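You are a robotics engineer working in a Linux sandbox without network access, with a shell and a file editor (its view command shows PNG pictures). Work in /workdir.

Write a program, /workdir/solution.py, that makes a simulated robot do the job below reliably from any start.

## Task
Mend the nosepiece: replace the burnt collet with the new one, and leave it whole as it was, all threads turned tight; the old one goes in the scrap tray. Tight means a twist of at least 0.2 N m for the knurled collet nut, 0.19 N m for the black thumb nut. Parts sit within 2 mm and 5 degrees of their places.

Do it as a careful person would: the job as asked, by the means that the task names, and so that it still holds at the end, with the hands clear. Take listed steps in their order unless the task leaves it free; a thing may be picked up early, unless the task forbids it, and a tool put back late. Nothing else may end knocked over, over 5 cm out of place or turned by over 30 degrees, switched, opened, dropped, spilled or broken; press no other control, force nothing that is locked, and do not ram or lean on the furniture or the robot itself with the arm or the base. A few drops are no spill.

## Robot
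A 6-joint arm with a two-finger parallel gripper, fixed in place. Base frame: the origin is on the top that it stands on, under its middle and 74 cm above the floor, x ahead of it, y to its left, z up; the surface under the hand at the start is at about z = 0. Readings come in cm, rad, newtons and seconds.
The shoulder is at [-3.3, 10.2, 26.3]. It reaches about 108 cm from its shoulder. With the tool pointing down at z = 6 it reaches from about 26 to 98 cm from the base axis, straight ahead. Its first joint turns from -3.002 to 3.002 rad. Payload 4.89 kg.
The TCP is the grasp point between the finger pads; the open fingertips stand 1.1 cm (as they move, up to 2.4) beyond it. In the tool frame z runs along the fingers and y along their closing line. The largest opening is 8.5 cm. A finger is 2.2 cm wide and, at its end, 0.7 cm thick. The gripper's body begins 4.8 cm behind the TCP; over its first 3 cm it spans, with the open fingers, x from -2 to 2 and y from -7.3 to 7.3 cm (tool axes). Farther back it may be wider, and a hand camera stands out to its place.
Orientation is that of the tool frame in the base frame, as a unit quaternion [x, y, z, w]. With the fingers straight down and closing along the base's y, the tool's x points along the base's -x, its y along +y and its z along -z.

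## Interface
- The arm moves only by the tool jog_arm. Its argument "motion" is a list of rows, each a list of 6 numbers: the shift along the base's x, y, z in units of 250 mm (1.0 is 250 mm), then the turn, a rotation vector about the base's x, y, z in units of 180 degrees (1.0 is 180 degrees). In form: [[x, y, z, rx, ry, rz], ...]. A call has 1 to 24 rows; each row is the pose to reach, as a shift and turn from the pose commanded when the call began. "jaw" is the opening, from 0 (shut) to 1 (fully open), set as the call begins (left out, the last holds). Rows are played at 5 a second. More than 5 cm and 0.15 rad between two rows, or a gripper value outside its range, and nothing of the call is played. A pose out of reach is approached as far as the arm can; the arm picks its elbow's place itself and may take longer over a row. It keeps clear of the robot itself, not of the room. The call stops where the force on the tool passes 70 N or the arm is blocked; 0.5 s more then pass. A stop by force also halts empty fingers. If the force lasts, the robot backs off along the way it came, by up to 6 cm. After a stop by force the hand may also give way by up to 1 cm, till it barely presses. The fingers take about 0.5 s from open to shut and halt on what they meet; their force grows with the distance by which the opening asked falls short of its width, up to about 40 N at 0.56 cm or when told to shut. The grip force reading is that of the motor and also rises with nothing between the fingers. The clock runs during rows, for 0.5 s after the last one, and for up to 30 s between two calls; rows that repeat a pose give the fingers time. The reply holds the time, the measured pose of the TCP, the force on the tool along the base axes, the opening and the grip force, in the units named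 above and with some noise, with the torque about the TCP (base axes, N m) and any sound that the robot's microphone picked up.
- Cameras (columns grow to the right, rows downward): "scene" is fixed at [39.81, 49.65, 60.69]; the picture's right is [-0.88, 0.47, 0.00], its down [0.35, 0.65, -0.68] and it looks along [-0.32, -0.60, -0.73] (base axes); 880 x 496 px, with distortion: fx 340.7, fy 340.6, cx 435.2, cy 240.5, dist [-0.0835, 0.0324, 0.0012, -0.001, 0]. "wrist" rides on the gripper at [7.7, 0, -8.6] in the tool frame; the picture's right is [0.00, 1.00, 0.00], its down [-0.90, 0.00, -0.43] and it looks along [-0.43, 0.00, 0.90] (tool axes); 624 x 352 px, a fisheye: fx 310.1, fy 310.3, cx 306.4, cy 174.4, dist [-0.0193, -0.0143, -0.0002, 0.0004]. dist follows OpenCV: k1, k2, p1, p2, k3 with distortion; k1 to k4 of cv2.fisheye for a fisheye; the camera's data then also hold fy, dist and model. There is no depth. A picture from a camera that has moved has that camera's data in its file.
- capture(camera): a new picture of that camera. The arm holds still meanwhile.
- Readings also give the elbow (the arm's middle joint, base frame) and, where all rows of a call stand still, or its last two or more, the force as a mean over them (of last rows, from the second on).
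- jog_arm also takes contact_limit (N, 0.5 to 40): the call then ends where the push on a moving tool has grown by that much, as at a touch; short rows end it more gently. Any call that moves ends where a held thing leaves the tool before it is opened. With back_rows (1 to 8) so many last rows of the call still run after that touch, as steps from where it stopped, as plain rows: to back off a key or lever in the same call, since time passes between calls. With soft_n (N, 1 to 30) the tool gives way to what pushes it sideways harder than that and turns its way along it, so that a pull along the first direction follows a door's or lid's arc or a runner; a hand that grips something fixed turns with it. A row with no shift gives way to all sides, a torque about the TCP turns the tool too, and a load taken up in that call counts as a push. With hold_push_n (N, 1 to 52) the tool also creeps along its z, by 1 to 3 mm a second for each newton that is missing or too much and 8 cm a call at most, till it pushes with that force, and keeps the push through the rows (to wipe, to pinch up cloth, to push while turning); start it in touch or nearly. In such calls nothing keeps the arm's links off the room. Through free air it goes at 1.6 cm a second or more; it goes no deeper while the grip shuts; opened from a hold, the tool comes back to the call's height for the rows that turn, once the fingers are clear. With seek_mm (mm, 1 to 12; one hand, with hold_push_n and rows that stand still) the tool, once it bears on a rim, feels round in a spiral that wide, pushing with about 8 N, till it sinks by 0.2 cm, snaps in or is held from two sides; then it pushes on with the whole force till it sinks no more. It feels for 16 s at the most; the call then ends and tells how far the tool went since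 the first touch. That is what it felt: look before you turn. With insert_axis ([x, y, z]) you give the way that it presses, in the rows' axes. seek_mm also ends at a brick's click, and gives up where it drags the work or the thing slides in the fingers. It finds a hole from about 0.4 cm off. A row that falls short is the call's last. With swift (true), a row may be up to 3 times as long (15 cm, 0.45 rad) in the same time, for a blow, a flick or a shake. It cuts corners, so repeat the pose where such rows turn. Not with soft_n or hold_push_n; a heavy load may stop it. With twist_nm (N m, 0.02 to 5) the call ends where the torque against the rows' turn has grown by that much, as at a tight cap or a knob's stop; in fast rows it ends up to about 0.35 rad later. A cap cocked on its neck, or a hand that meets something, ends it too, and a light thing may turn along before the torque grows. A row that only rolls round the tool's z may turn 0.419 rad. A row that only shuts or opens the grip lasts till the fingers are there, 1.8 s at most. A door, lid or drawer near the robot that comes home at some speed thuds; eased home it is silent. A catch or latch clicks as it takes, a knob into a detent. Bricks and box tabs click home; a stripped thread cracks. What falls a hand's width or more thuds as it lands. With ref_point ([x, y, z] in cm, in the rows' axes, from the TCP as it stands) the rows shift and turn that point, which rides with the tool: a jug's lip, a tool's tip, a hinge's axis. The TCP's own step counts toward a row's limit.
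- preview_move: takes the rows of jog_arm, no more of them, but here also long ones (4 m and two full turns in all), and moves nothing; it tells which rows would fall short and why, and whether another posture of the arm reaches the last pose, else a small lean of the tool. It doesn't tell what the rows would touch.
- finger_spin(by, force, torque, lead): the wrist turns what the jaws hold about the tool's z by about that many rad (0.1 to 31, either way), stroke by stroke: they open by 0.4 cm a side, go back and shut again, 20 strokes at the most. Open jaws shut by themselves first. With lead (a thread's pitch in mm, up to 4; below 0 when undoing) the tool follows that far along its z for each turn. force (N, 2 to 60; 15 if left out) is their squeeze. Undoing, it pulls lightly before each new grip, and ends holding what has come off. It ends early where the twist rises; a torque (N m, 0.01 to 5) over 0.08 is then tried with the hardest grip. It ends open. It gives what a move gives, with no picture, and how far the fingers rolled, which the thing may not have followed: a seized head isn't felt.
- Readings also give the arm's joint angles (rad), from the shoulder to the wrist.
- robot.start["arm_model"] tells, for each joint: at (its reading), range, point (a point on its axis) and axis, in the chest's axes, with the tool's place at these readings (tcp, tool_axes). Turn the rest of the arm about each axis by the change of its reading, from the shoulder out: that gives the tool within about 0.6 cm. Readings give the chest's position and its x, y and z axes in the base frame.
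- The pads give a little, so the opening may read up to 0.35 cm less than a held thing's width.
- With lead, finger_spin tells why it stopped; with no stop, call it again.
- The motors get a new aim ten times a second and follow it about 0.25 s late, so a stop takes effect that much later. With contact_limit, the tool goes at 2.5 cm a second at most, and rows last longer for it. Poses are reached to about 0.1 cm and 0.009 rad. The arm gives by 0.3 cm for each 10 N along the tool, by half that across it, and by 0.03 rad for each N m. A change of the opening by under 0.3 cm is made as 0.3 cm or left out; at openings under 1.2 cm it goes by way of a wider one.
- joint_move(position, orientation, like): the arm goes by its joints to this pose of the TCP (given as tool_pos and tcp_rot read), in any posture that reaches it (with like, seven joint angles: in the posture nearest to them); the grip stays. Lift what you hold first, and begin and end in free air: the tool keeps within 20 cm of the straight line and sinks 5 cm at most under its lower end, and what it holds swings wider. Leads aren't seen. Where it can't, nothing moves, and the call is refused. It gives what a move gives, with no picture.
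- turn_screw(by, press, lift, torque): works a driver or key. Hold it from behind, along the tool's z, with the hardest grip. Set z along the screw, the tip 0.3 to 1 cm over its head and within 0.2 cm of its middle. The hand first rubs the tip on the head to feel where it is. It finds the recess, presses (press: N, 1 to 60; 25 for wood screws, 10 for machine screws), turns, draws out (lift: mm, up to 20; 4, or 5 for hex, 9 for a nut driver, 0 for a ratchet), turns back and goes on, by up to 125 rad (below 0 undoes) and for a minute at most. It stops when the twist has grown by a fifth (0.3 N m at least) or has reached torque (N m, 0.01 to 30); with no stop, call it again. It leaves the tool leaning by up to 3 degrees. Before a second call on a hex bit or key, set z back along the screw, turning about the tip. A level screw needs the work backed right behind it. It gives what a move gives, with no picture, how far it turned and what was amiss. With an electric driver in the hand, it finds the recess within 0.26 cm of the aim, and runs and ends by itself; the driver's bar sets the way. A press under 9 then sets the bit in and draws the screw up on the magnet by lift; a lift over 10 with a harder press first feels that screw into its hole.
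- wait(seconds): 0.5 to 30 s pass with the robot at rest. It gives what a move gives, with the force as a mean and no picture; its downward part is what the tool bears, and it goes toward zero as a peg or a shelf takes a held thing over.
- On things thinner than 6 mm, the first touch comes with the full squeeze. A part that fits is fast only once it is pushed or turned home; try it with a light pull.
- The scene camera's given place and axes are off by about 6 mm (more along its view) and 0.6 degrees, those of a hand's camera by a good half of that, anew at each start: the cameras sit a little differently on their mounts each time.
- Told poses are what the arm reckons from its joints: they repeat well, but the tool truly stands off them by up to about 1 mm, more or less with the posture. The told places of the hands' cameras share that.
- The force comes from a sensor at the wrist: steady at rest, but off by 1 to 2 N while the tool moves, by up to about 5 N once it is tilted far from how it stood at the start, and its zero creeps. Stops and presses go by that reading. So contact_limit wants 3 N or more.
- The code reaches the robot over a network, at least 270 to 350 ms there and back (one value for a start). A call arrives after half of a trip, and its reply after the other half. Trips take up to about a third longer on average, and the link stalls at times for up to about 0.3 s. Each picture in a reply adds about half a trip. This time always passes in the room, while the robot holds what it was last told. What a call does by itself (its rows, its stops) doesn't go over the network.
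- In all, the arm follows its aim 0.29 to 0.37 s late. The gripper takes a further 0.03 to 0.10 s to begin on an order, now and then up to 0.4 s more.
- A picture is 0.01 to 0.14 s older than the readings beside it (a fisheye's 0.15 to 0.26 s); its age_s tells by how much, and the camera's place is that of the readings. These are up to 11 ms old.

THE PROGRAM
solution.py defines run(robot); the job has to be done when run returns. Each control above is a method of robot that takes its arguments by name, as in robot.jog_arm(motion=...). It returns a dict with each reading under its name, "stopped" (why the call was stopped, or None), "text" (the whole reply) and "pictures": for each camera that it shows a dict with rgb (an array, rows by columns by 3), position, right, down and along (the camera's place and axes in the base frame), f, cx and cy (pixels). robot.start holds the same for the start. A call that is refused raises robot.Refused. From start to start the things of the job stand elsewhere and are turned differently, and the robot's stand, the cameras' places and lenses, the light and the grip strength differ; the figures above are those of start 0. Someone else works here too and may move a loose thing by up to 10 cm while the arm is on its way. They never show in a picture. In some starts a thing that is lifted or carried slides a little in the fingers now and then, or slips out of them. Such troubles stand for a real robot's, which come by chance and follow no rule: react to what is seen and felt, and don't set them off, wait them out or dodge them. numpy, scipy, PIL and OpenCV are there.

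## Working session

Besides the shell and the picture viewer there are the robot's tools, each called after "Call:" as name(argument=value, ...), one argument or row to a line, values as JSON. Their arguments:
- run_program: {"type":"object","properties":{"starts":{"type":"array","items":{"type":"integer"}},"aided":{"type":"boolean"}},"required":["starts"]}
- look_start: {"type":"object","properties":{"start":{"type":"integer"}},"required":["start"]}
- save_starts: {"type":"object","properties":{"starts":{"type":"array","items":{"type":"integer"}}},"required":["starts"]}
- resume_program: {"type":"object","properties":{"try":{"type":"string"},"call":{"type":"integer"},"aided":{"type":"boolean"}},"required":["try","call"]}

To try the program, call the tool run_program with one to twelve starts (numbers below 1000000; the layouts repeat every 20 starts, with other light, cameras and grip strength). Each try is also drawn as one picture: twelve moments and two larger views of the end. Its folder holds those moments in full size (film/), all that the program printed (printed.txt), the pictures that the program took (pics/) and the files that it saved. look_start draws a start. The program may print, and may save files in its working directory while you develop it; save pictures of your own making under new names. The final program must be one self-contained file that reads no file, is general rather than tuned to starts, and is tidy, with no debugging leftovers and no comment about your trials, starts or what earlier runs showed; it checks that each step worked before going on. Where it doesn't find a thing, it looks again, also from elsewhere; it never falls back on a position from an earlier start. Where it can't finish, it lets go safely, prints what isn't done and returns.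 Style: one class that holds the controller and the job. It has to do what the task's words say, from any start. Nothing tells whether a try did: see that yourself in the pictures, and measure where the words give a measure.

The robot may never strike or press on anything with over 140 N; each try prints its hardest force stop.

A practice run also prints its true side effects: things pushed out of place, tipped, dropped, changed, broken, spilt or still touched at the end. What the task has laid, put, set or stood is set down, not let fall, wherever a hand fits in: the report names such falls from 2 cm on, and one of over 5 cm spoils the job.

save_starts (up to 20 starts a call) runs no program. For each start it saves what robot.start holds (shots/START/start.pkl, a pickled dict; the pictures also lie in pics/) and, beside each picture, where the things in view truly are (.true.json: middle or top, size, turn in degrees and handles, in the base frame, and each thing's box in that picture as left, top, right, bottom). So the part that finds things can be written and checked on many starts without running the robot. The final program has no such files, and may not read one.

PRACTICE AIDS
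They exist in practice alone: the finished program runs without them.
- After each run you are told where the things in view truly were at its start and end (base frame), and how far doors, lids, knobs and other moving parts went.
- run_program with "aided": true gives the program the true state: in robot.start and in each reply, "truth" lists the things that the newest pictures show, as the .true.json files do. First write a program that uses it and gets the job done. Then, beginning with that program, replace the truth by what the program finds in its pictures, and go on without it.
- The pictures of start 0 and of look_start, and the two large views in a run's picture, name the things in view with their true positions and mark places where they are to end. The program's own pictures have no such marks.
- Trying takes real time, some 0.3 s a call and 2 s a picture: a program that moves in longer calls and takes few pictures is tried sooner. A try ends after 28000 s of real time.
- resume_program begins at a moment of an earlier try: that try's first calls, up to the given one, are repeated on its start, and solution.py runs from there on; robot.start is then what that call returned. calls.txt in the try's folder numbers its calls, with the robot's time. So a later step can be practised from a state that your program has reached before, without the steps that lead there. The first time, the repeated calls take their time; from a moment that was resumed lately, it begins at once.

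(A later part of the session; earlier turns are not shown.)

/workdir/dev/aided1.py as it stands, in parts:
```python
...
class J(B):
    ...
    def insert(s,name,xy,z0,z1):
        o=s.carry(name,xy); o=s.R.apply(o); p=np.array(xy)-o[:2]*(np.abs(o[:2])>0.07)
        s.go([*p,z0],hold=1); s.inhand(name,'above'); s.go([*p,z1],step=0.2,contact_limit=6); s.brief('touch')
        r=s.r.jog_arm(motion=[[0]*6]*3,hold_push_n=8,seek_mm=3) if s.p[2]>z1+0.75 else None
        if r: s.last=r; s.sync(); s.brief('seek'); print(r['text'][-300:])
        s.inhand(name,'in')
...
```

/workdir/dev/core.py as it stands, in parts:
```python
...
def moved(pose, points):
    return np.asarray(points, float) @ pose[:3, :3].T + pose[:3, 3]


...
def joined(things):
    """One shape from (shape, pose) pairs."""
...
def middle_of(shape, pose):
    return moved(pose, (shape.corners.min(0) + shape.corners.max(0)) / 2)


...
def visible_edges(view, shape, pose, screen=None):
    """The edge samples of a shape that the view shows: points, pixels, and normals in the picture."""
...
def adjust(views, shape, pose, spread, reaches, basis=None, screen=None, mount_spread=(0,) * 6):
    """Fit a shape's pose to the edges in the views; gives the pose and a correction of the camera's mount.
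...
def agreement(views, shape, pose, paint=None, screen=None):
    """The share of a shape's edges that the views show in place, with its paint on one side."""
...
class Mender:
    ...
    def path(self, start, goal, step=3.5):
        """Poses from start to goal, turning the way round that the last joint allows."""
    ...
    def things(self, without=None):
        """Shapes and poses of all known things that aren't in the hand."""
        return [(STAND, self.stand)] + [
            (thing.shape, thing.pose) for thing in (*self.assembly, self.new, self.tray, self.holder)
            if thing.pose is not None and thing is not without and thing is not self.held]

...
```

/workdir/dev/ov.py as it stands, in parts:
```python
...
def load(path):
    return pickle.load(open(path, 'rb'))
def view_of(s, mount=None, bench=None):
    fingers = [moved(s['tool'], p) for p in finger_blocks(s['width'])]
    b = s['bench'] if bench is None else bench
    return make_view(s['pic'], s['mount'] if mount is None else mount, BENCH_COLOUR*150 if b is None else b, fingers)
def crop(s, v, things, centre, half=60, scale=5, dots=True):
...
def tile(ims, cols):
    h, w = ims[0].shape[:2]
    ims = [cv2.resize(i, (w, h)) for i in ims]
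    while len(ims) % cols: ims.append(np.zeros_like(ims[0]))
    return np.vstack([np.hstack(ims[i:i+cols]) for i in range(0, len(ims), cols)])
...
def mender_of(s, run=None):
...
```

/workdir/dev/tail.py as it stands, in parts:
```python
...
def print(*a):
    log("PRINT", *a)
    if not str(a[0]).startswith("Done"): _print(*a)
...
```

Call:
run_program(
  starts=[601,603,613,604,606,609,612,615,616,619],
  aided=true,
)

```text
start 601: the program ran to its end; ended at 2072 s after 987 calls; force stops 0; side effects: none; picture: runs/040_start601/film.png
truly, at the start (base frame, cm): new collet middle [10.8, -67.2, 2.0], turned -130.0 degrees; aluminium foot middle [19.9, -75.0, 7.5], turned 90.0 degrees; black thumb nut middle [19.9, -79.8, 8.6], turned 90.0 degrees; black thumb nut middle [19.9, -70.2, 8.6], turned 90.0 degrees; burnt collet middle [19.9, -75.0, 5.6], turned 90.0 degrees; gun scrap top [11.4, -55.2, 0.4], turned 91.0 degrees
truly, at the end (base frame, cm): new collet middle [34.2, -80.6, 0.8], turned 133.0 degrees; aluminium foot middle [36.9, -75.0, 1.0], turned 105.0 degrees; knurled collet nut middle [30.0, -74.9, 0.9], turned 150.0 degrees; black thumb nut middle [20.0, -86.0, 1.1], turned 55.0 degrees; black thumb nut middle [19.9, -63.9, 1.1], turned 55.0 degrees; burnt collet middle [11.6, -54.9, 2.4], turned 75.0 degrees; gun scrap top [11.4, -55.2, 0.4], turned 91.0 degrees; white collet holder middle [21.9, -55.0, 1.1], turned 90.0 degrees; scrap tray middle [11.4, -55.2, 1.5], turned 91.0 degrees; leaflet middle [-8.6, -98.0, 13.3], turned 107.0 degrees
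new collet drops 10

start 603: the program ran to its end; ended at 2798 s after 1317 calls; force stops 0; side effects: none; picture: runs/040_start603/film.png
truly, at the start (base frame, cm): new collet middle [75.3, 15.3, 2.0], turned -63.0 degrees; aluminium foot middle [75.0, 5.0, 7.6], turned -180.0 degrees; knurled collet nut middle [75.0, 5.0, 5.1], turned -180.0 degrees; black thumb nut middle [79.8, 5.0, 8.6], turned -180.0 degrees; black thumb nut middle [70.2, 5.0, 8.6], turned -180.0 degrees; gun scrap top [58.2, -14.5, 0.4], turned -165.0 degrees; white collet holder middle [55.0, 7.0, 1.1], turned 180.0 degrees; scrap tray middle [58.2, -14.5, 1.5], turned -165.0 degrees
truly, at the end (base frame, cm): new collet middle [81.2, 2.1, 1.9], turned 79.0 degrees; aluminium foot middle [73.1, 27.0, 1.0], turned -165.0 degrees; knurled collet nut middle [71.0, 16.9, 0.9], turned -133.0 degrees; black thumb nut middle [85.9, 4.7, 1.1], turned 143.0 degrees; black thumb nut middle [64.0, 5.0, 1.1], turned 135.0 degrees; burnt collet middle [58.1, -14.5, 2.4], turned 156.0 degrees; gun scrap top [58.2, -14.6, 0.4], turned -165.0 degrees; leaflet middle [96.5, -20.5, 13.3], turned 165.0 degrees; white collet holder middle [55.0, 7.0, 1.1], turned 180.0 degrees; scrap tray middle [58.2, -14.6, 1.5], turned -165.0 degrees
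Trying again: the new collet slipped out of the fingers.
Trying again: the new collet has moved.
Trying again: the new collet has moved.
Trying again: the new collet has moved.
Trying again: the new collet slipped out of the fingers.
new collet drops 9

start 613: the program ran to its end; ended at 2032 s after 1016 calls; force stops 0; side effects: none; picture: runs/040_start613/film.png
truly, at the start (base frame, cm): new collet middle [65.8, -0.2, 2.0], turned 90.0 degrees; aluminium foot middle [80.0, -5.0, 7.6], turned 0.0 degrees; knurled collet nut middle [80.0, -5.0, 5.1], turned 0.0 degrees; black thumb nut middle [75.2, -5.0, 8.6], turned 0.0 degrees; black thumb nut middle [84.8, -5.0, 8.6], turned 0.0 degrees; gun scrap top [95.7, 8.8, 0.4], turned -7.0 degrees; leaflet middle [60.8, 19.1, 13.3], turned -8.0 degrees
truly, at the end (base frame, cm): new collet middle [75.3, 4.4, 0.8], turned 40.0 degrees; aluminium foot middle [80.0, -22.0, 1.0], turned -30.0 degrees; knurled collet nut middle [80.2, -15.2, 0.9], turned 41.0 degrees; black thumb nut middle [69.1, -5.0, 1.1], turned -34.0 degrees; black thumb nut middle [91.1, -5.0, 1.1], turned -37.0 degrees; burnt collet middle [95.6, 8.7, 2.4], turned 1.0 degrees; gun scrap top [95.7, 8.8, 0.4], turned -7.0 degrees; scrap tray middle [95.7, 8.8, 1.5], turned -7.0 degrees; white collet holder middle [100.0, -7.0, 1.1], turned 0.0 degrees; leaflet middle [60.7, 19.2, 13.3], turned -8.0 degrees
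Trying again: the new collet has moved.
Trying again: the new collet has moved.
Trying again: the new collet has moved.
Trying again: the new collet has moved.
Trying again: the new collet has moved.
new collet drops 6

start 604: the program ran to its end; ended at 2170 s after 1045 calls; force stops 0; side effects: gun collet on the floor; picture: runs/040_start604/film.png
truly, at the start (base frame, cm): new collet middle [57.5, 4.4, 2.0], turned 78.0 degrees; aluminium foot middle [75.0, -5.0, 7.6], turned -180.0 degrees; knurled collet nut middle [75.0, -5.0, 5.1], turned -180.0 degrees; black thumb nut middle [79.8, -5.0, 8.6], turned -180.0 degrees; black thumb nut middle [70.2, -5.0, 8.6], turned -180.0 degrees; gun scrap top [62.3, -17.9, 0.4], turned 146.0 degrees
truly, at the end (base frame, cm): aluminium foot middle [77.0, 17.0, 1.0], turned 180.0 degrees; knurled collet nut middle [75.1, 5.1, 0.9], turned -121.0 degrees; black thumb nut middle [86.2, -4.9, 1.1], turned 146.0 degrees; black thumb nut middle [64.2, -5.0, 1.1], turned 147.0 degrees; burnt collet middle [62.4, -18.1, 2.4], turned 150.0 degrees; gun scrap top [62.3, -17.9, 0.4], turned 146.0 degrees; scrap tray middle [62.3, -17.9, 1.5], turned 146.0 degrees; white collet holder middle [55.0, -3.0, 1.1], turned 180.0 degrees; pencil middle [51.0, -47.0, 0.4], turned -168.0 degrees; leaflet middle [97.0, -24.1, 13.3], turned -172.0 degrees
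Trying again: the new collet slipped out of the fingers.
Trying again: the new collet slipped out of the fingers.
Trying again: the new collet slipped out of the fingers.
Trying again: the new collet slipped out of the fingers.
Stopped the new collet is nowhere to be seen
new collet drops 6

start 606: the program ran to its end; ended at 2118 s after 1058 calls; force stops 0; side effects: none; picture: runs/040_start606/film.png
truly, at the start (base frame, cm): new collet middle [58.8, 15.0, 0.8], turned 167.0 degrees; aluminium foot middle [75.0, 0.0, 7.6], turned -180.0 degrees; knurled collet nut middle [75.0, 0.0, 5.1], turned -180.0 degrees; black thumb nut middle [79.8, 0.0, 8.6], turned -180.0 degrees; black thumb nut middle [70.2, 0.0, 8.6], turned -180.0 degrees; gun scrap top [53.8, -5.7, 0.4], turned 176.0 degrees; scrap tray middle [53.8, -5.7, 1.5], turned 176.0 degrees; white collet holder middle [58.0, 7.0, 1.1], turned 165.0 degrees
truly, at the end (base frame, cm): new collet middle [75.1, 5.5, 2.8], turned -115.0 degrees; aluminium foot middle [75.0, 17.0, 1.0], turned 180.0 degrees; knurled collet nut middle [75.2, 10.1, 0.9], turned -130.0 degrees; black thumb nut middle [86.0, -0.1, 1.1], turned 134.0 degrees; black thumb nut middle [68.0, 8.9, 1.1], turned 156.0 degrees; burnt collet middle [54.0, -5.8, 2.4], turned 150.0 degrees; gun scrap top [53.8, -5.7, 0.4], turned 176.0 degrees; white collet holder middle [58.0, 7.0, 1.1], turned 165.0 degrees; scrap tray middle [53.8, -5.7, 1.5], turned 176.0 degrees; leaflet middle [92.0, -28.4, 13.3], turned 174.0 degrees
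new collet drops 9

start 609: the program ran to its end; ended at 1864 s after 800 calls; force stops 0; side effects: none; picture: runs/040_start609/film.png
truly, at the start (base frame, cm): new collet middle [68.1, 16.1, 2.0], turned -130.0 degrees; aluminium foot middle [75.0, 0.0, 7.6], turned -180.0 degrees; knurled collet nut middle [75.0, 0.0, 5.1], turned -180.0 degrees; black thumb nut middle [79.8, 0.0, 8.6], turned -180.0 degrees; black thumb nut middle [70.2, 0.0, 8.6], turned -180.0 degrees; gun scrap top [50.0, -9.3, 0.4], turned -178.0 degrees; two-way radio middle [28.0, -39.0, 9.3], turned -168.0 degrees; pencil middle [51.0, -42.0, 0.4], turned -168.0 degrees; scrap tray middle [50.0, -9.3, 1.5], turned -178.0 degrees
truly, at the end (base frame, cm): new collet middle [84.7, -1.6, 0.8], turned -142.0 degrees; aluminium foot middle [77.1, 17.0, 1.0], turned 180.0 degrees; knurled collet nut middle [74.9, 10.0, 0.9], turned -132.0 degrees; black thumb nut middle [85.9, -0.1, 1.1], turned 139.0 degrees; black thumb nut middle [64.0, 0.0, 1.1], turned 142.0 degrees; burnt collet middle [50.2, -9.4, 2.4], turned 151.0 degrees; gun scrap top [50.0, -9.3, 0.4], turned -178.0 degrees; leaflet middle [95.5, -23.1, 13.3], turned -177.0 degrees; white collet holder middle [55.0, 2.0, 1.1], turned 180.0 degrees; scrap tray middle [50.0, -9.3, 1.5], turned -178.0 degrees
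Trying again: the hand met something on its way to the new collet.
Trying again: the hand met something on its way to the new collet.
Trying again: the hand met something on its way to the new collet.
Trying again: the hand met something on its way to the new collet.
Trying again: the hand met something on its way to the new collet.
Trying again: the hand met something on its way to the new collet.
Trying again: the hand met something on its way to the new collet.
Trying again: the hand met something on its way to the new collet.
Trying again: the hand met something on its way to the new collet.
Trying again: the hand met something on its way to the new collet.
Trying again: the hand met something on its way to the new collet.
Trying again: the hand met something on its way to the new collet.
Trying again: the hand met something on its way to the new collet.
Trying again: the hand met something on its way to the new collet.
Trying again: the hand met something on its way to the new collet.
Trying again: the hand met something on its way to the new collet.
Trying again: the hand met something on its way to the new collet.
Trying again: the hand met something on its way to the new collet.
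Trying again: the hand met something on its way to the new collet.
Trying again: the hand met something on its way to the new collet.
Stopped the new collet could not be handled
new collet drops 3

start 612: the program ran to its end; ended at 2250 s after 1064 calls; force stops 0; side effects: none; picture: runs/040_start612/film.png
truly, at the start (base frame, cm): new collet middle [31.6, -78.2, 2.0], turned -111.0 degrees; aluminium foot middle [20.0, -75.0, 7.5], turned 90.0 degrees; knurled collet nut middle [20.0, -75.0, 5.1], turned 90.0 degrees; black thumb nut middle [20.0, -79.8, 8.6], turned 90.0 degrees; black thumb nut middle [20.0, -70.2, 8.6], turned 90.0 degrees; burnt collet middle [20.0, -75.0, 5.6], turned 90.0 degrees; gun scrap top [6.3, -58.5, 0.4], turned 83.0 degrees
truly, at the end (base frame, cm): new collet middle [3.2, -68.1, 0.8], turned -103.0 degrees; aluminium foot middle [37.1, -75.0, 1.0], turned 106.0 degrees; knurled collet nut middle [32.3, -64.0, 1.5], turned 16.0 degrees; black thumb nut middle [20.1, -86.0, 1.1], turned 54.0 degrees; black thumb nut middle [19.8, -63.9, 1.1], turned 52.0 degrees; burnt collet middle [6.5, -58.6, 2.4], turned 75.0 degrees; gun scrap top [6.3, -58.5, 0.4], turned 83.0 degrees; leaflet middle [-1.4, -98.0, 13.3], turned 80.0 degrees; scrap tray middle [6.3, -58.5, 1.5], turned 83.0 degrees; white collet holder middle [22.0, -55.0, 1.1], turned 90.0 degrees
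Trying again: the collet nut slipped out of the fingers.
Trying again: the new collet slipped out of the fingers.
Trying again: the new collet slipped out of the fingers.
Trying again: the new collet slipped out of the fingers.
Trying again: the new collet slipped out of the fingers.
Trying again: the new collet slipped out of the fingers.
new collet drops 5

start 615: the program ran to its end; ended at 2021 s after 992 calls; force stops 0; side effects: none; picture: runs/040_start615/film.png
truly, at the start (base frame, cm): new collet middle [62.9, 14.2, 2.0], turned -145.0 degrees; aluminium foot middle [75.0, 10.0, 7.6], turned -180.0 degrees; knurled collet nut middle [75.0, 10.0, 5.1], turned -180.0 degrees; black thumb nut middle [79.8, 10.0, 8.6], turned -180.0 degrees; black thumb nut middle [70.2, 10.0, 8.6], turned -180.0 degrees; gun scrap top [50.6, -1.4, 0.4], turned -151.0 degrees; pencil middle [51.0, -32.0, 0.4], turned -168.0 degrees; scrap tray middle [50.6, -1.4, 1.5], turned -151.0 degrees; two-way radio middle [28.0, -29.0, 9.3], turned -168.0 degrees; white collet holder middle [55.0, 12.0, 1.1], turned -180.0 degrees
truly, at the end (base frame, cm): new collet middle [74.6, 5.4, 1.8], turned -173.0 degrees; aluminium foot middle [75.0, 27.1, 1.0], turned -165.0 degrees; knurled collet nut middle [75.0, 20.1, 0.9], turned -135.0 degrees; black thumb nut middle [85.9, 10.0, 1.1], turned 147.0 degrees; black thumb nut middle [64.0, 10.0, 1.1], turned 117.0 degrees; burnt collet middle [50.7, -1.2, 2.4], turned 166.0 degrees; gun scrap top [50.6, -1.4, 0.4], turned -151.0 degrees; leaflet middle [89.6, -10.8, 13.3], turned -161.0 degrees; white collet holder middle [55.0, 12.0, 1.1], turned -180.0 degrees; scrap tray middle [50.6, -1.4,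 1.5], turned -151.0 degrees
new collet drops 8

start 616: the program ran to its end; ended at 2506 s after 1182 calls; force stops 0; side effects: none; picture: runs/040_start616/film.png
truly, at the start (base frame, cm): new collet middle [76.8, 11.6, 2.0], turned 18.0 degrees; aluminium foot middle [75.0, 5.0, 7.6], turned -180.0 degrees; knurled collet nut middle [75.0, 5.0, 5.1], turned -180.0 degrees; black thumb nut middle [79.8, 5.0, 8.6], turned -180.0 degrees; black thumb nut middle [70.2, 5.0, 8.6], turned -180.0 degrees; gun scrap top [51.6, -10.8, 0.4], turned -162.0 degrees; white collet holder middle [55.0, 7.0, 1.1], turned -180.0 degrees; scrap tray middle [51.6, -10.8, 1.5], turned -162.0 degrees
truly, at the end (base frame, cm): new collet middle [71.4, 4.0, 3.4], turned -38.0 degrees; aluminium foot middle [75.1, 22.1, 1.0], turned -180.0 degrees; knurled collet nut middle [73.8, 15.1, 0.9], turned -148.0 degrees; black thumb nut middle [86.0, 5.0, 1.1], turned 151.0 degrees; black thumb nut middle [63.9, 5.1, 1.1], turned 135.0 degrees; burnt collet middle [51.6, -11.0, 2.4], turned 151.0 degrees; gun scrap top [51.6, -10.8, 0.4], turned -162.0 degrees; white collet holder middle [55.0, 7.0, 1.1], turned -180.0 degrees; scrap tray middle [51.6, -10.8, 1.5], turned -162.0 degrees; leaflet middle [93.8, -27.0, 13.3], turned -168.0 degrees
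Trying again: the hand met something on its way to the new collet.
Trying again: the hand met something on its way to the new collet.
Trying again: the hand met something on its way to the new collet.
Trying again: the hand met something on its way to the new collet.
Trying again: the hand met something on its way to the new collet.
Trying again: the hand met something on its way to the new collet.
Trying again: the hand met something on its way to the new collet.
Trying again: the hand met something on its way to the new collet.
Trying again: the hand met something on its way to the new collet.
Trying again: the hand met something on its way to the new collet.
Trying again: the hand met something on its way to the new collet.
Trying again: the hand met something on its way to the new collet.
Trying again: the hand met something on its way to the new collet.
Trying again: the hand met something on its way to the new collet.
Trying again: the hand met something on its way to the new collet.
Trying again: the hand met something on its way to the new collet.
Trying again: the hand met something on its way to the new collet.
Trying again: the hand met something on its way to the new collet.
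Trying again: the hand met something on its way to the new collet.
Trying again: the hand met something on its way to the new collet.
Stopped the new collet could not be handled
new collet drops 6

start 619: the program ran to its end; ended at 1995 s after 873 calls; force stops 0; side effects: none; picture: runs/040_start619/film.png
truly, at the start (base frame, cm): new collet middle [81.9, 25.7, 2.0], turned 18.0 degrees; aluminium foot middle [75.0, 10.0, 7.6], turned -180.0 degrees; knurled collet nut middle [75.0, 10.0, 5.1], turned -180.0 degrees; black thumb nut middle [79.8, 10.0, 8.6], turned -180.0 degrees; black thumb nut middle [70.2, 10.0, 8.6], turned -180.0 degrees; gun scrap top [51.1, -1.4, 0.4], turned 153.0 degrees; scrap tray middle [51.1, -1.4, 1.5], turned 153.0 degrees; pencil middle [51.0, -32.0, 0.4], turned -168.0 degrees; white collet holder middle [55.0, 12.0, 1.1], turned 180.0 degrees; two-way radio middle [28.0, -29.0, 9.3], turned -168.0 degrees; leaflet middle [86.6, -22.9, 13.3], turned 177.0 degrees
truly, at the end (base frame, cm): new collet middle [63.4, 8.4, 0.8], turned 41.0 degrees; aluminium foot middle [73.0, 27.0, 1.0], turned -165.0 degrees; knurled collet nut middle [75.1, 20.1, 0.9], turned -134.0 degrees; black thumb nut middle [84.8, 8.1, 1.3], turned -166.0 degrees; black thumb nut middle [64.2, 10.4, 1.1], turned 148.0 degrees; burnt collet middle [51.1, -1.5, 2.4], turned 166.0 degrees; gun scrap top [51.1, -1.4, 0.4], turned 153.0 degrees; white collet holder middle [54.7, 12.1, 1.1], turned 179.0 degrees; scrap tray middle [51.1, -1.4, 1.5], turned 153.0 degrees; leaflet middle [86.6, -22.9, 13.3], turned 177.0 degrees
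Trying again: the left thumb nut slipped out of the fingers.
Trying again: the new collet slipped out of the fingers.
Trying again: the arm did not get there (stopped in row 2: the held thing left the tool; the commanded pose is now the measured one).
Trying again: the fingers did not close on the new collet.
Trying again: the hand met something on its way to the new collet.
Trying again: the hand met something on its way to the new collet.
Trying again: the hand met something on its way to the new collet.
Trying again: the hand met something on its way to the new collet.
Trying again: the hand met something on its way to the new collet.
Trying again: the hand met something on its way to the new collet.
Trying again: the hand met something on its way to the new collet.
Trying again: the hand met something on its way to the new collet.
Trying again: the hand met something on its way to the new collet.
Trying again: the hand met something on its way to the new collet.
Trying again: the hand met something on its way to the new collet.
Trying again: the hand met something on its way to the new collet.
Trying again: the hand met something on its way to the new collet.
Trying again: the hand met something on its way to the new collet.
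Trying again: the hand met something on its way to the new collet.
Trying again: the hand met something on its way to the new collet.
Trying again: the hand met something on its way to the new collet.
Trying again: the hand met something on its way to the new collet.
Trying again: the hand met something on its way to the new collet.
Stopped the new collet could not be handled
new collet drops 3
```

```bash
cd /workdir && for s in 609 616 619; do echo == $s; grep -v "settle left\|free?\|still.*True\|PRINT Try" runs/040_start$s/log.txt | cut -c1-150 | tac | sed '/DROP/q' | tac | head -28; done
```

```text
== 609
t  991 s076   DROP new collet [-1.67  1.48 11.69]
t  992 s076 == both new collet calls 387
t 1010 s079   sight new collet 0.37 at [-9.7   1.61  0.74] tilt 93 err [-0.08 -0.1  -0.12] true tilt 97 n16 2.5s
t 1030 s082   identify new collet 0.48 at [-9.69  1.54  0.88] tilt 97 err [-0.09 -0.03  0.03] true tilt 97 n37 2.9s
t 1030 s082   plan new collet w 4.0 z 2.98 slant 36 pitch 90 [-0.9  -2.    2.02] q6 -0.52 intr 0.94 7.1s
t 1052 s083   felt 5 z 3.24  [1.8, 1.9, 0.3]
t 1070 s086   identify new collet 0.46 at [-9.69  1.55  0.85] tilt 97 err [-0.09 -0.04 -0.  ] true tilt 97 n37 5.0s
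t 1070 s086   plan new collet w 4.0 z 2.93 slant 17 pitch 90 [-0.75 -2.    2.02] q6 -0.69 intr 3.47 5.9s
t 1092 s087   felt 5 z 3.28  [1.7, 0.9, 0.5]
t 1110 s090   identify new collet 0.46 at [-9.67  1.56  0.87] tilt 97 err [-0.11 -0.05  0.01] true tilt 97 n37 7.4s
t 1110 s090   plan new collet w 4.0 z 2.98 slant 16 pitch 90 [-0.9  -2.    2.02] q6 -0.70 intr 3.11 5.0s
t 1131 s091   felt 5 z 3.36  [2.2, 1.5, 0.1]
t 1148 s094   identify new collet 0.47 at [-9.69  1.57  0.84] tilt 97 err [-0.09 -0.06 -0.01] true tilt 97 n37 5.2s
t 1148 s094   plan new collet w 4.0 z 2.96 slant 16 pitch 90 [-0.9  -2.    2.02] q6 -0.71 intr 3.35 5.3s
t 1173 s095   felt 5 z 3.33  [1.4, 1.9, 0.1]
t 1191 s098   identify new collet 0.46 at [-9.67  1.57  0.84] tilt 96 err [-0.1  -0.06 -0.02] true tilt 97 n37 4.5s
t 1191 s098   plan new collet w 4.0 z 2.97 slant 30 pitch 90 [-0.9  -2.    2.02] q6 -0.58 intr 1.16 8.6s
t 1217 s099   felt 5 z 3.29  [2.9, 0.9, 0.0]
t 1235 s102   identify new collet 0.45 at [-9.68  1.55  0.82] tilt 96 err [-0.1  -0.04 -0.04] true tilt 97 n37 1.9s
t 1235 s102   plan new collet w 4.0 z 2.90 slant 16 pitch 90 [-0.75 -2.    2.02] q6 -0.70 intr 2.87 6.8s
t 1256 s103   felt 5 z 3.24  [2.1, 1.1, 1.0]
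t 1274 s106   identify new collet 0.47 at [-9.66  1.57  0.85] tilt 96 err [-0.11 -0.06 -0.01] true tilt 97 n37 2.2s
t 1274 s106   plan new collet w 4.0 z 2.97 slant 16 pitch 90 [-0.9  -2.    2.02] q6 -0.70 intr 2.89 5.8s
t 1299 s107   felt 5 z 3.29  [1.6, 1.0, -0.7]
t 1317 s110   identify new collet 0.47 at [-9.67  1.57  0.86] tilt 96 err [-0.11 -0.06  0.  ] true tilt 97 n37 5.5s
t 1317 s110   plan new collet w 4.0 z 2.98 slant 16 pitch 90 [-0.9  -2.    2.02] q6 -0.71 intr 2.60 11.6s
t 1339 s111   felt 5 z 3.31  [1.9, 0.8, -0.5]
t 1357 s114   identify new collet 0.43 at [-9.7   1.55  0.84] tilt 96 err [-0.08 -0.04 -0.01] true tilt 97 n37 2.9s
== 616
t 1376 s137   DROP new collet [ 1.34  0.42 11.75]
t 1377 s137 == both new collet calls 555
t 1394 s140   sight new collet 0.22 at [4.22 2.24 3.41] tilt 13 err [-0.74 -1.19 -0.05] true tilt 97 n16 1.6s
t 1412 s143   identify new collet 0.17 at [4.45 1.93 3.51] tilt 88 err [-0.96 -0.89  0.06] true tilt 97 n23 4.5s
t 1428 s146   sight new collet 0.23 at [4.19 2.14 3.67] tilt 87 err [-0.7  -1.1   0.21] true tilt 97 n16 1.0s
t 1446 s149   identify new collet 0.22 at [4.25 1.5  3.44] tilt 86 err [-0.76 -0.46 -0.01] true tilt 97 n27 1.4s
t 1463 s152   sight new collet 0.25 at [4.07 2.42 2.2 ] tilt 105 err [-0.59 -1.38 -1.26] true tilt 97 n16 2.8s
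t 1463 s152   sight new collet 0.26 at [4.86 3.47 1.21] tilt 98 err [-1.38 -2.42 -2.24] true tilt 97 n5 1.2s
t 1481 s155   identify new collet 0.18 at [4.29 2.22 3.46] tilt 87 err [-0.81 -1.17  0.  ] true tilt 97 n29 3.2s
t 1497 s158   identify new collet 0.18 at [4.32 2.18 3.35] tilt 81 err [-0.83 -1.13 -0.1 ] true tilt 97 n17 2.4s
t 1515 s161   sight new collet 0.43 at [6.97 1.98 0.52] tilt 97 err [-3.49 -0.93 -2.93] true tilt 97 n16 2.2s
t 1532 s164   identify new collet 0.20 at [4.25 1.54 3.42] tilt 85 err [-0.76 -0.5  -0.03] true tilt 97 n21 3.3s
t 1549 s167   sight new collet 0.35 at [3.11 4.3  0.94] tilt 69 err [ 0.37 -3.26 -2.52] true tilt 97 n16 1.8s
t 1549 s167   sight new collet 0.34 at [3.53 1.26 3.17] tilt 97 err [-0.04 -0.22 -0.29] true tilt 97 n5 0.8s
t 1568 s170   identify new collet 0.20 at [4.13 1.46 3.34] tilt 91 err [-0.64 -0.42 -0.12] true tilt 97 n27 1.3s
t 1584 s173   identify new collet 0.20 at [4.39 2.28 3.63] tilt 97 err [-0.9  -1.24  0.17] true tilt 97 n17 2.7s
t 1601 s176   sight new collet 0.26 at [4.85 1.15 4.66] tilt 148 err [-1.36 -0.11  1.2 ] true tilt 97 n16 1.2s
t 1601 s176   sight new collet 0.23 at [8.33 1.56 1.21] tilt 62 err [-4.84 -0.5  -2.24] true tilt 97 n11 0.9s
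t 1620 s179   identify new collet 0.20 at [4.07 1.32 2.91] tilt 97 err [-0.58 -0.27 -0.55] true tilt 97 n23 1.8s
t 1636 s182   identify new collet 0.16 at [4.36 1.74 3.51] tilt 84 err [-0.87 -0.69  0.05] true tilt 97 n15 1.9s
t 1668 s188   sight new collet 0.23 at [4.46 2.14 3.72] tilt 180 err [-0.97 -1.1   0.27] true tilt 97 n16 1.9s
t 1686 s191   identify new collet 0.21 at [5.15 2.65 2.92] tilt 103 err [-1.67 -1.6  -0.53] true tilt 97 n17 1.4s
t 1702 s194   sight new collet 0.21 at [4.32 2.27 3.43] tilt 84 err [-0.83 -1.23 -0.02] true tilt 97 n16 1.5s
t 1719 s197   sight new collet 0.29 at [3.33 1.21 4.  ] tilt 105 err [ 0.16 -0.17  0.54] true tilt 97 n16 0.7s
t 1736 s200   identify new collet 0.30 at [3.56 1.24 3.66] tilt 105 err [-0.07 -0.2   0.21] true tilt 97 n19 2.9s
t 1736 s200   plan new collet w 4.0 z 5.19 slant 47 pitch 90 [-0.15  2.    2.17] q6 -2.39 intr 13.82 3.9s
t 1757 s201   felt 5 z 6.60  [1.2, 1.0, 0.3]
t 1773 s204   identify new collet 0.45 at [3.61 1.09 3.34] tilt 98 err [-0.11 -0.05 -0.12] true tilt 97 n19 2.4s
== 619
t  813 s058   DROP new collet [-4.79  1.52 12.16]
t  815 s058 == both new collet calls 316
t  833 s061   sight new collet 0.44 at [12.14  2.69  0.85] tilt 98 err [-0.04  0.08  0.07] true tilt 97 n16 1.7s
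t  852 s064   identify new collet 0.47 at [12.11  2.69  0.86] tilt 96 err [-0.    0.08  0.08] true tilt 97 n37 4.0s
t  869 s067   identify collet holder 0.61 at [20.   -1.98  1.07] tilt 0 err [0.01 0.04 0.  ] true tilt 0 n37 2.2s
t  869 s067   plan new collet w 1.2 z 3.03 slant 17 pitch 96 [ 3.81 -0.    2.03] q6 0.23 intr 0.23 3.8s
t  912 s072   identify new collet 0.47 at [11.55  1.62  0.81] tilt 95 err [0.06 0.06 0.03] true tilt 97 n37 2.8s
t  929 s075   identify collet holder 0.58 at [19.98 -1.99  1.07] tilt 0 err [0.02 0.05 0.  ] true tilt 0 n37 4.2s
t  929 s075   plan new collet w 1.2 z 2.78 slant 15 pitch 80 [3.78 0.   2.84] q6 0.42 intr 9.55 4.2s
t  949 s076   felt 5 z 4.80  [-4.0, -1.4, 0.3]
t  967 s079   identify new collet 0.46 at [11.54  1.61  0.81] tilt 96 err [0.06 0.06 0.03] true tilt 97 n37 5.5s
t  985 s082   identify collet holder 0.58 at [19.98 -2.    1.07] tilt 0 err [0.02 0.06 0.  ] true tilt 0 n37 4.4s
t  985 s082   plan new collet w 1.2 z 2.78 slant 15 pitch 81 [3.79 0.   2.83] q6 0.43 intr 7.96 5.8s
t 1002 s083   felt 5 z 4.87  [-3.1, -1.2, 0.3]
t 1020 s086   identify new collet 0.44 at [11.55  1.61  0.83] tilt 96 err [0.05 0.06 0.06] true tilt 97 n37 5.3s
t 1038 s089   identify collet holder 0.57 at [19.98 -1.99  1.07] tilt 0 err [0.02 0.06 0.  ] true tilt 0 n37 3.5s
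t 1038 s089   plan new collet w 4.0 z 2.89 slant 16 pitch 90 [-0.9   2.    1.87] q6 -1.00 intr 12.96 4.7s
t 1062 s090   felt 5 z 3.89  [0.3, 0.5, 0.0]
t 1079 s093   identify new collet 0.47 at [11.55  1.61  0.82] tilt 96 err [0.05 0.06 0.04] true tilt 97 n37 2.3s
t 1096 s096   identify collet holder 0.58 at [20.   -1.98  1.07] tilt 0 err [0.01 0.05 0.  ] true tilt 0 n37 4.7s
t 1096 s096   plan new collet w 1.2 z 2.79 slant 15 pitch 81 [3.79 0.   2.83] q6 0.43 intr 9.46 7.6s
t 1120 s097   felt 5 z 4.98  [-2.5, -1.1, 0.2]
t 1137 s100   identify new collet 0.48 at [11.58  1.63  0.8 ] tilt 96 err [0.03 0.04 0.02] true tilt 97 n37 4.9s
t 1155 s103   identify collet holder 0.57 at [20.01 -1.98  1.07] tilt 0 err [-0.    0.05  0.  ] true tilt 0 n37 4.1s
t 1155 s103   plan new collet w 4.0 z 2.99 slant 16 pitch 90 [-0.9   2.    2.02] q6 -1.00 intr 12.09 7.4s
t 1179 s104   felt 5 z 3.84  [0.2, 0.6, 1.5]
t 1196 s107   identify new collet 0.43 at [11.54  1.63  0.81] tilt 96 err [0.07 0.04 0.04] true tilt 97 n37 4.3s
t 1213 s110   identify collet holder 0.54 at [20.02 -1.98  1.07] tilt 0 err [-0.02  0.05  0.  ] true tilt 0 n37 2.4s
```

```bash
cd /workdir && for s in 613 603; do echo == $s; grep -B4 "has moved" runs/040_start$s/log.txt | grep -v "settle left\|^--\|PRINT" | cut -c1-150; done; grep -v "settle left\|free?\|PRINT Try" runs/040_start616/log.txt | grep "plan\|felt" | tail -12 | cut -c1-150; python3 - <<'E'
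import sys; sys.path.insert(0,'dev')
from ov import *
ims=[]
for run,ns,c in (('616',(202,203,204),[3.55,1.1,3.4]),('609',(80,81,82),[-9.7,1.55,0.8])):
  for n in ns:
    s=load('runs/040_start%s/s%03d.pkl'%(run,n)); v=view_of(s)
    ims.append(crop(s,v,[],moved(s['stand'],c),half=90,scale=2,dots=False))
cv2.imwrite('viz/g.png',tile(ims,3))
E
```

```text
== 613
t 1454 s134   still new collet True at [  9.65 -11.87   0.78] tilt 97 err [0.12 0.   0.01] true tilt 97
t 1463 s135   still new collet False at [  9.65 -11.87   0.78] tilt 97 err [0.12 0.   0.01] true tilt 97
t 1555 s146   still new collet True at [ 12.05 -12.72   0.75] tilt 98 err [ 0.11 -0.06 -0.02] true tilt 97
t 1564 s147   still new collet False at [ 12.05 -12.72   0.75] tilt 98 err [ 0.11 -0.06 -0.02] true tilt 97
t 1640 s157   plan new collet w 1.2 z 2.65 slant 45 pitch 52 [-2.16  0.    4.44] q6 0.15 intr 0.00 0.7s
t 1657 s158   still new collet True at [ 11.95 -12.93   0.75] tilt 97 err [ 0.11  0.03 -0.01] true tilt 97
t 1666 s159   still new collet False at [ 11.95 -12.93   0.75] tilt 97 err [ 0.11  0.03 -0.01] true tilt 97
t 1743 s169   plan new collet w 1.2 z 2.65 slant 45 pitch 52 [-2.16  0.    4.44] q6 -0.09 intr 0.00 1.1s
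t 1755 s170   still new collet True at [ 11.99 -12.91   0.76] tilt 97 err [ 0.05 -0.04 -0.01] true tilt 97
t 1764 s171   still new collet False at [ 11.99 -12.91   0.76] tilt 97 err [ 0.05 -0.04 -0.01] true tilt 97
t 1856 s182   still new collet True at [ 11.89 -12.9    0.77] tilt 97 err [ 0.05 -0.04  0.  ] true tilt 97
t 1864 s183   still new collet False at [ 11.89 -12.9    0.77] tilt 97 err [ 0.05 -0.04  0.  ] true tilt 97
== 603
t 2413 s260   identify new collet 0.25 at [-2.18 -1.38  3.71] tilt 94 err [-0.54  0.96 -0.88] true tilt 0 n32 1.5s
t 2413 s260   plan new collet w 1.2 z 4.78 slant 45 pitch 49 [ 2.97 -0.    4.26] q6 -1.93 intr 0.00 0.9s
t 2433 s261   still new collet False at [-2.18 -1.38  3.71] tilt 94 err [-0.54  0.96 -0.88] true tilt 0
t 2556 s282   identify new collet 0.30 at [-2.6  -0.92  4.1 ] tilt 5 err [-0.12  0.5  -0.5 ] true tilt 0 n15 0.7s
t 2556 s282   plan new collet w 1.2 z 6.78 slant 5 pitch 0 [-0.   -0.    4.68] q6 0.18 intr 0.00 2.8s
t 2573 s283   still new collet False at [-2.6  -0.92  4.1 ] tilt 5 err [-0.12  0.5  -0.5 ] true tilt 0
t 2591 s286   identify new collet 0.31 at [-2.56 -0.64  4.16] tilt 5 err [-0.16  0.22 -0.43] true tilt 0 n39 2.0s
t 2591 s286   plan new collet w 1.2 z 6.84 slant 5 pitch 0 [-0.   -0.    4.68] q6 -0.34 intr 0.00 3.3s
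t 2606 s287   still new collet False at [-2.56 -0.64  4.16] tilt 5 err [-0.16  0.22 -0.43] true tilt 0
t 2281 s256   plan new collet w 1.2 z 5.50 slant 17 pitch 97 [ 3.5 -0.   2. ] q6 -0.83 intr 14.39 2.9s
t 2303 s257   felt 5 z 6.37  [-0.1, -0.1, 0.4]
t 2320 s260   plan new collet w 1.2 z 5.21 slant 47 pitch 52 [ 2.02 -0.    4.44] q6 -0.26 intr 16.26 2.9s
t 2341 s261   felt 5 z 8.15  [3.3, 0.5, 1.1]
t 2359 s264   plan new collet w 1.2 z 5.51 slant 17 pitch 96 [ 3.36 -0.    2.03] q6 -0.84 intr 17.05 3.3s
t 2380 s265   felt 5 z 8.49  [0.6, -1.1, 0.9]
t 2397 s268   plan new collet w 1.2 z 5.45 slant 17 pitch 97 [3.65 0.   1.98] q6 -0.73 intr 11.08 3.5s
t 2420 s269   felt 5 z 6.84  [1.0, 0.8, 0.6]
t 2437 s272   plan new collet w 1.2 z 5.20 slant 47 pitch 52 [ 2.01 -0.    4.45] q6 -0.26 intr 15.99 3.1s
t 2458 s273   felt 5 z 9.42  [4.7, 1.2, -1.4]
t 2476 s276   plan new collet w 1.2 z 5.49 slant 17 pitch 97 [ 3.5 -0.   2. ] q6 -0.83 intr 13.07 4.3s
t 2498 s277   felt 5 z 6.32  [1.0, -0.2, -0.2]
```

View /workdir/viz/g.png

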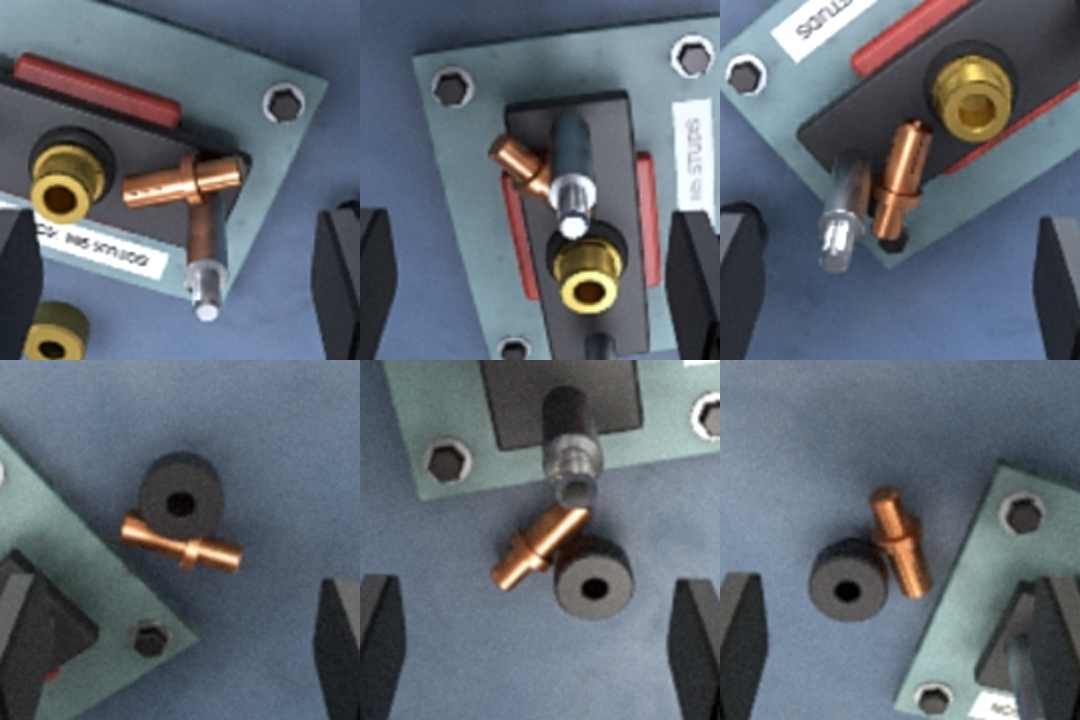

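```bash
cd /workdir && python3 - <<'E'
import sys; sys.path.insert(0,'dev')
from ov import *
ims=[]
for n in (135,147,159,171,183):
    s=load('runs/040_start613/s%03d.pkl'%n); v=view_of(s); m=mender_of(s); t=m.new
    screen=joined(m.things(t))
    pose=adjust([v],t.shape,t.pose,(0.3,0.3,0,0,0,0.05),(7,4,2),screen=screen)[0]
    print(n,len(visible_edges(v,t.shape,t.pose,screen)[0]),(middle_of(t.shape,pose)-middle_of(t.shape,t.pose)).round(2),round(agreement([v],t.shape,pose,t.paint,screen),3),round(agreement([v],t.shape,t.pose,t.paint,screen),3))
    ims.append(crop(s,v,[(t.shape,t.pose)],middle_of(t.shape,t.pose),half=60,scale=3))
ims.append(cv2.resize(s['pic']['rgb'][...,::-1],(360,360)))
cv2.imwrite('viz/g.png',tile(ims,3))
E
grep -h "still" runs/0{37,39,40}_*/log.txt | awk '{print $4,$5,$6,$7}' | sed 's/ at.*//' | sort | uniq -c
```

```text
135 128 [ 0.29 -0.1   0.  ] 0.456 0.368
147 128 [ 0.36 -0.16  0.  ] 0.468 0.291
159 129 [ 0.36 -0.2   0.  ] 0.51 0.299
171 128 [ 0.33 -0.08  0.  ] 0.476 0.324
183 128 [ 0.28 -0.11  0.  ] 0.5 0.291
      1 still collet nut False
     30 still collet nut True
     28 still foot True
     29 still left thumb nut
      9 still new collet False
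    728 still new collet True
     24 still right thumb nut
     30 still scrap tray True
     12 that the burnt collet
```

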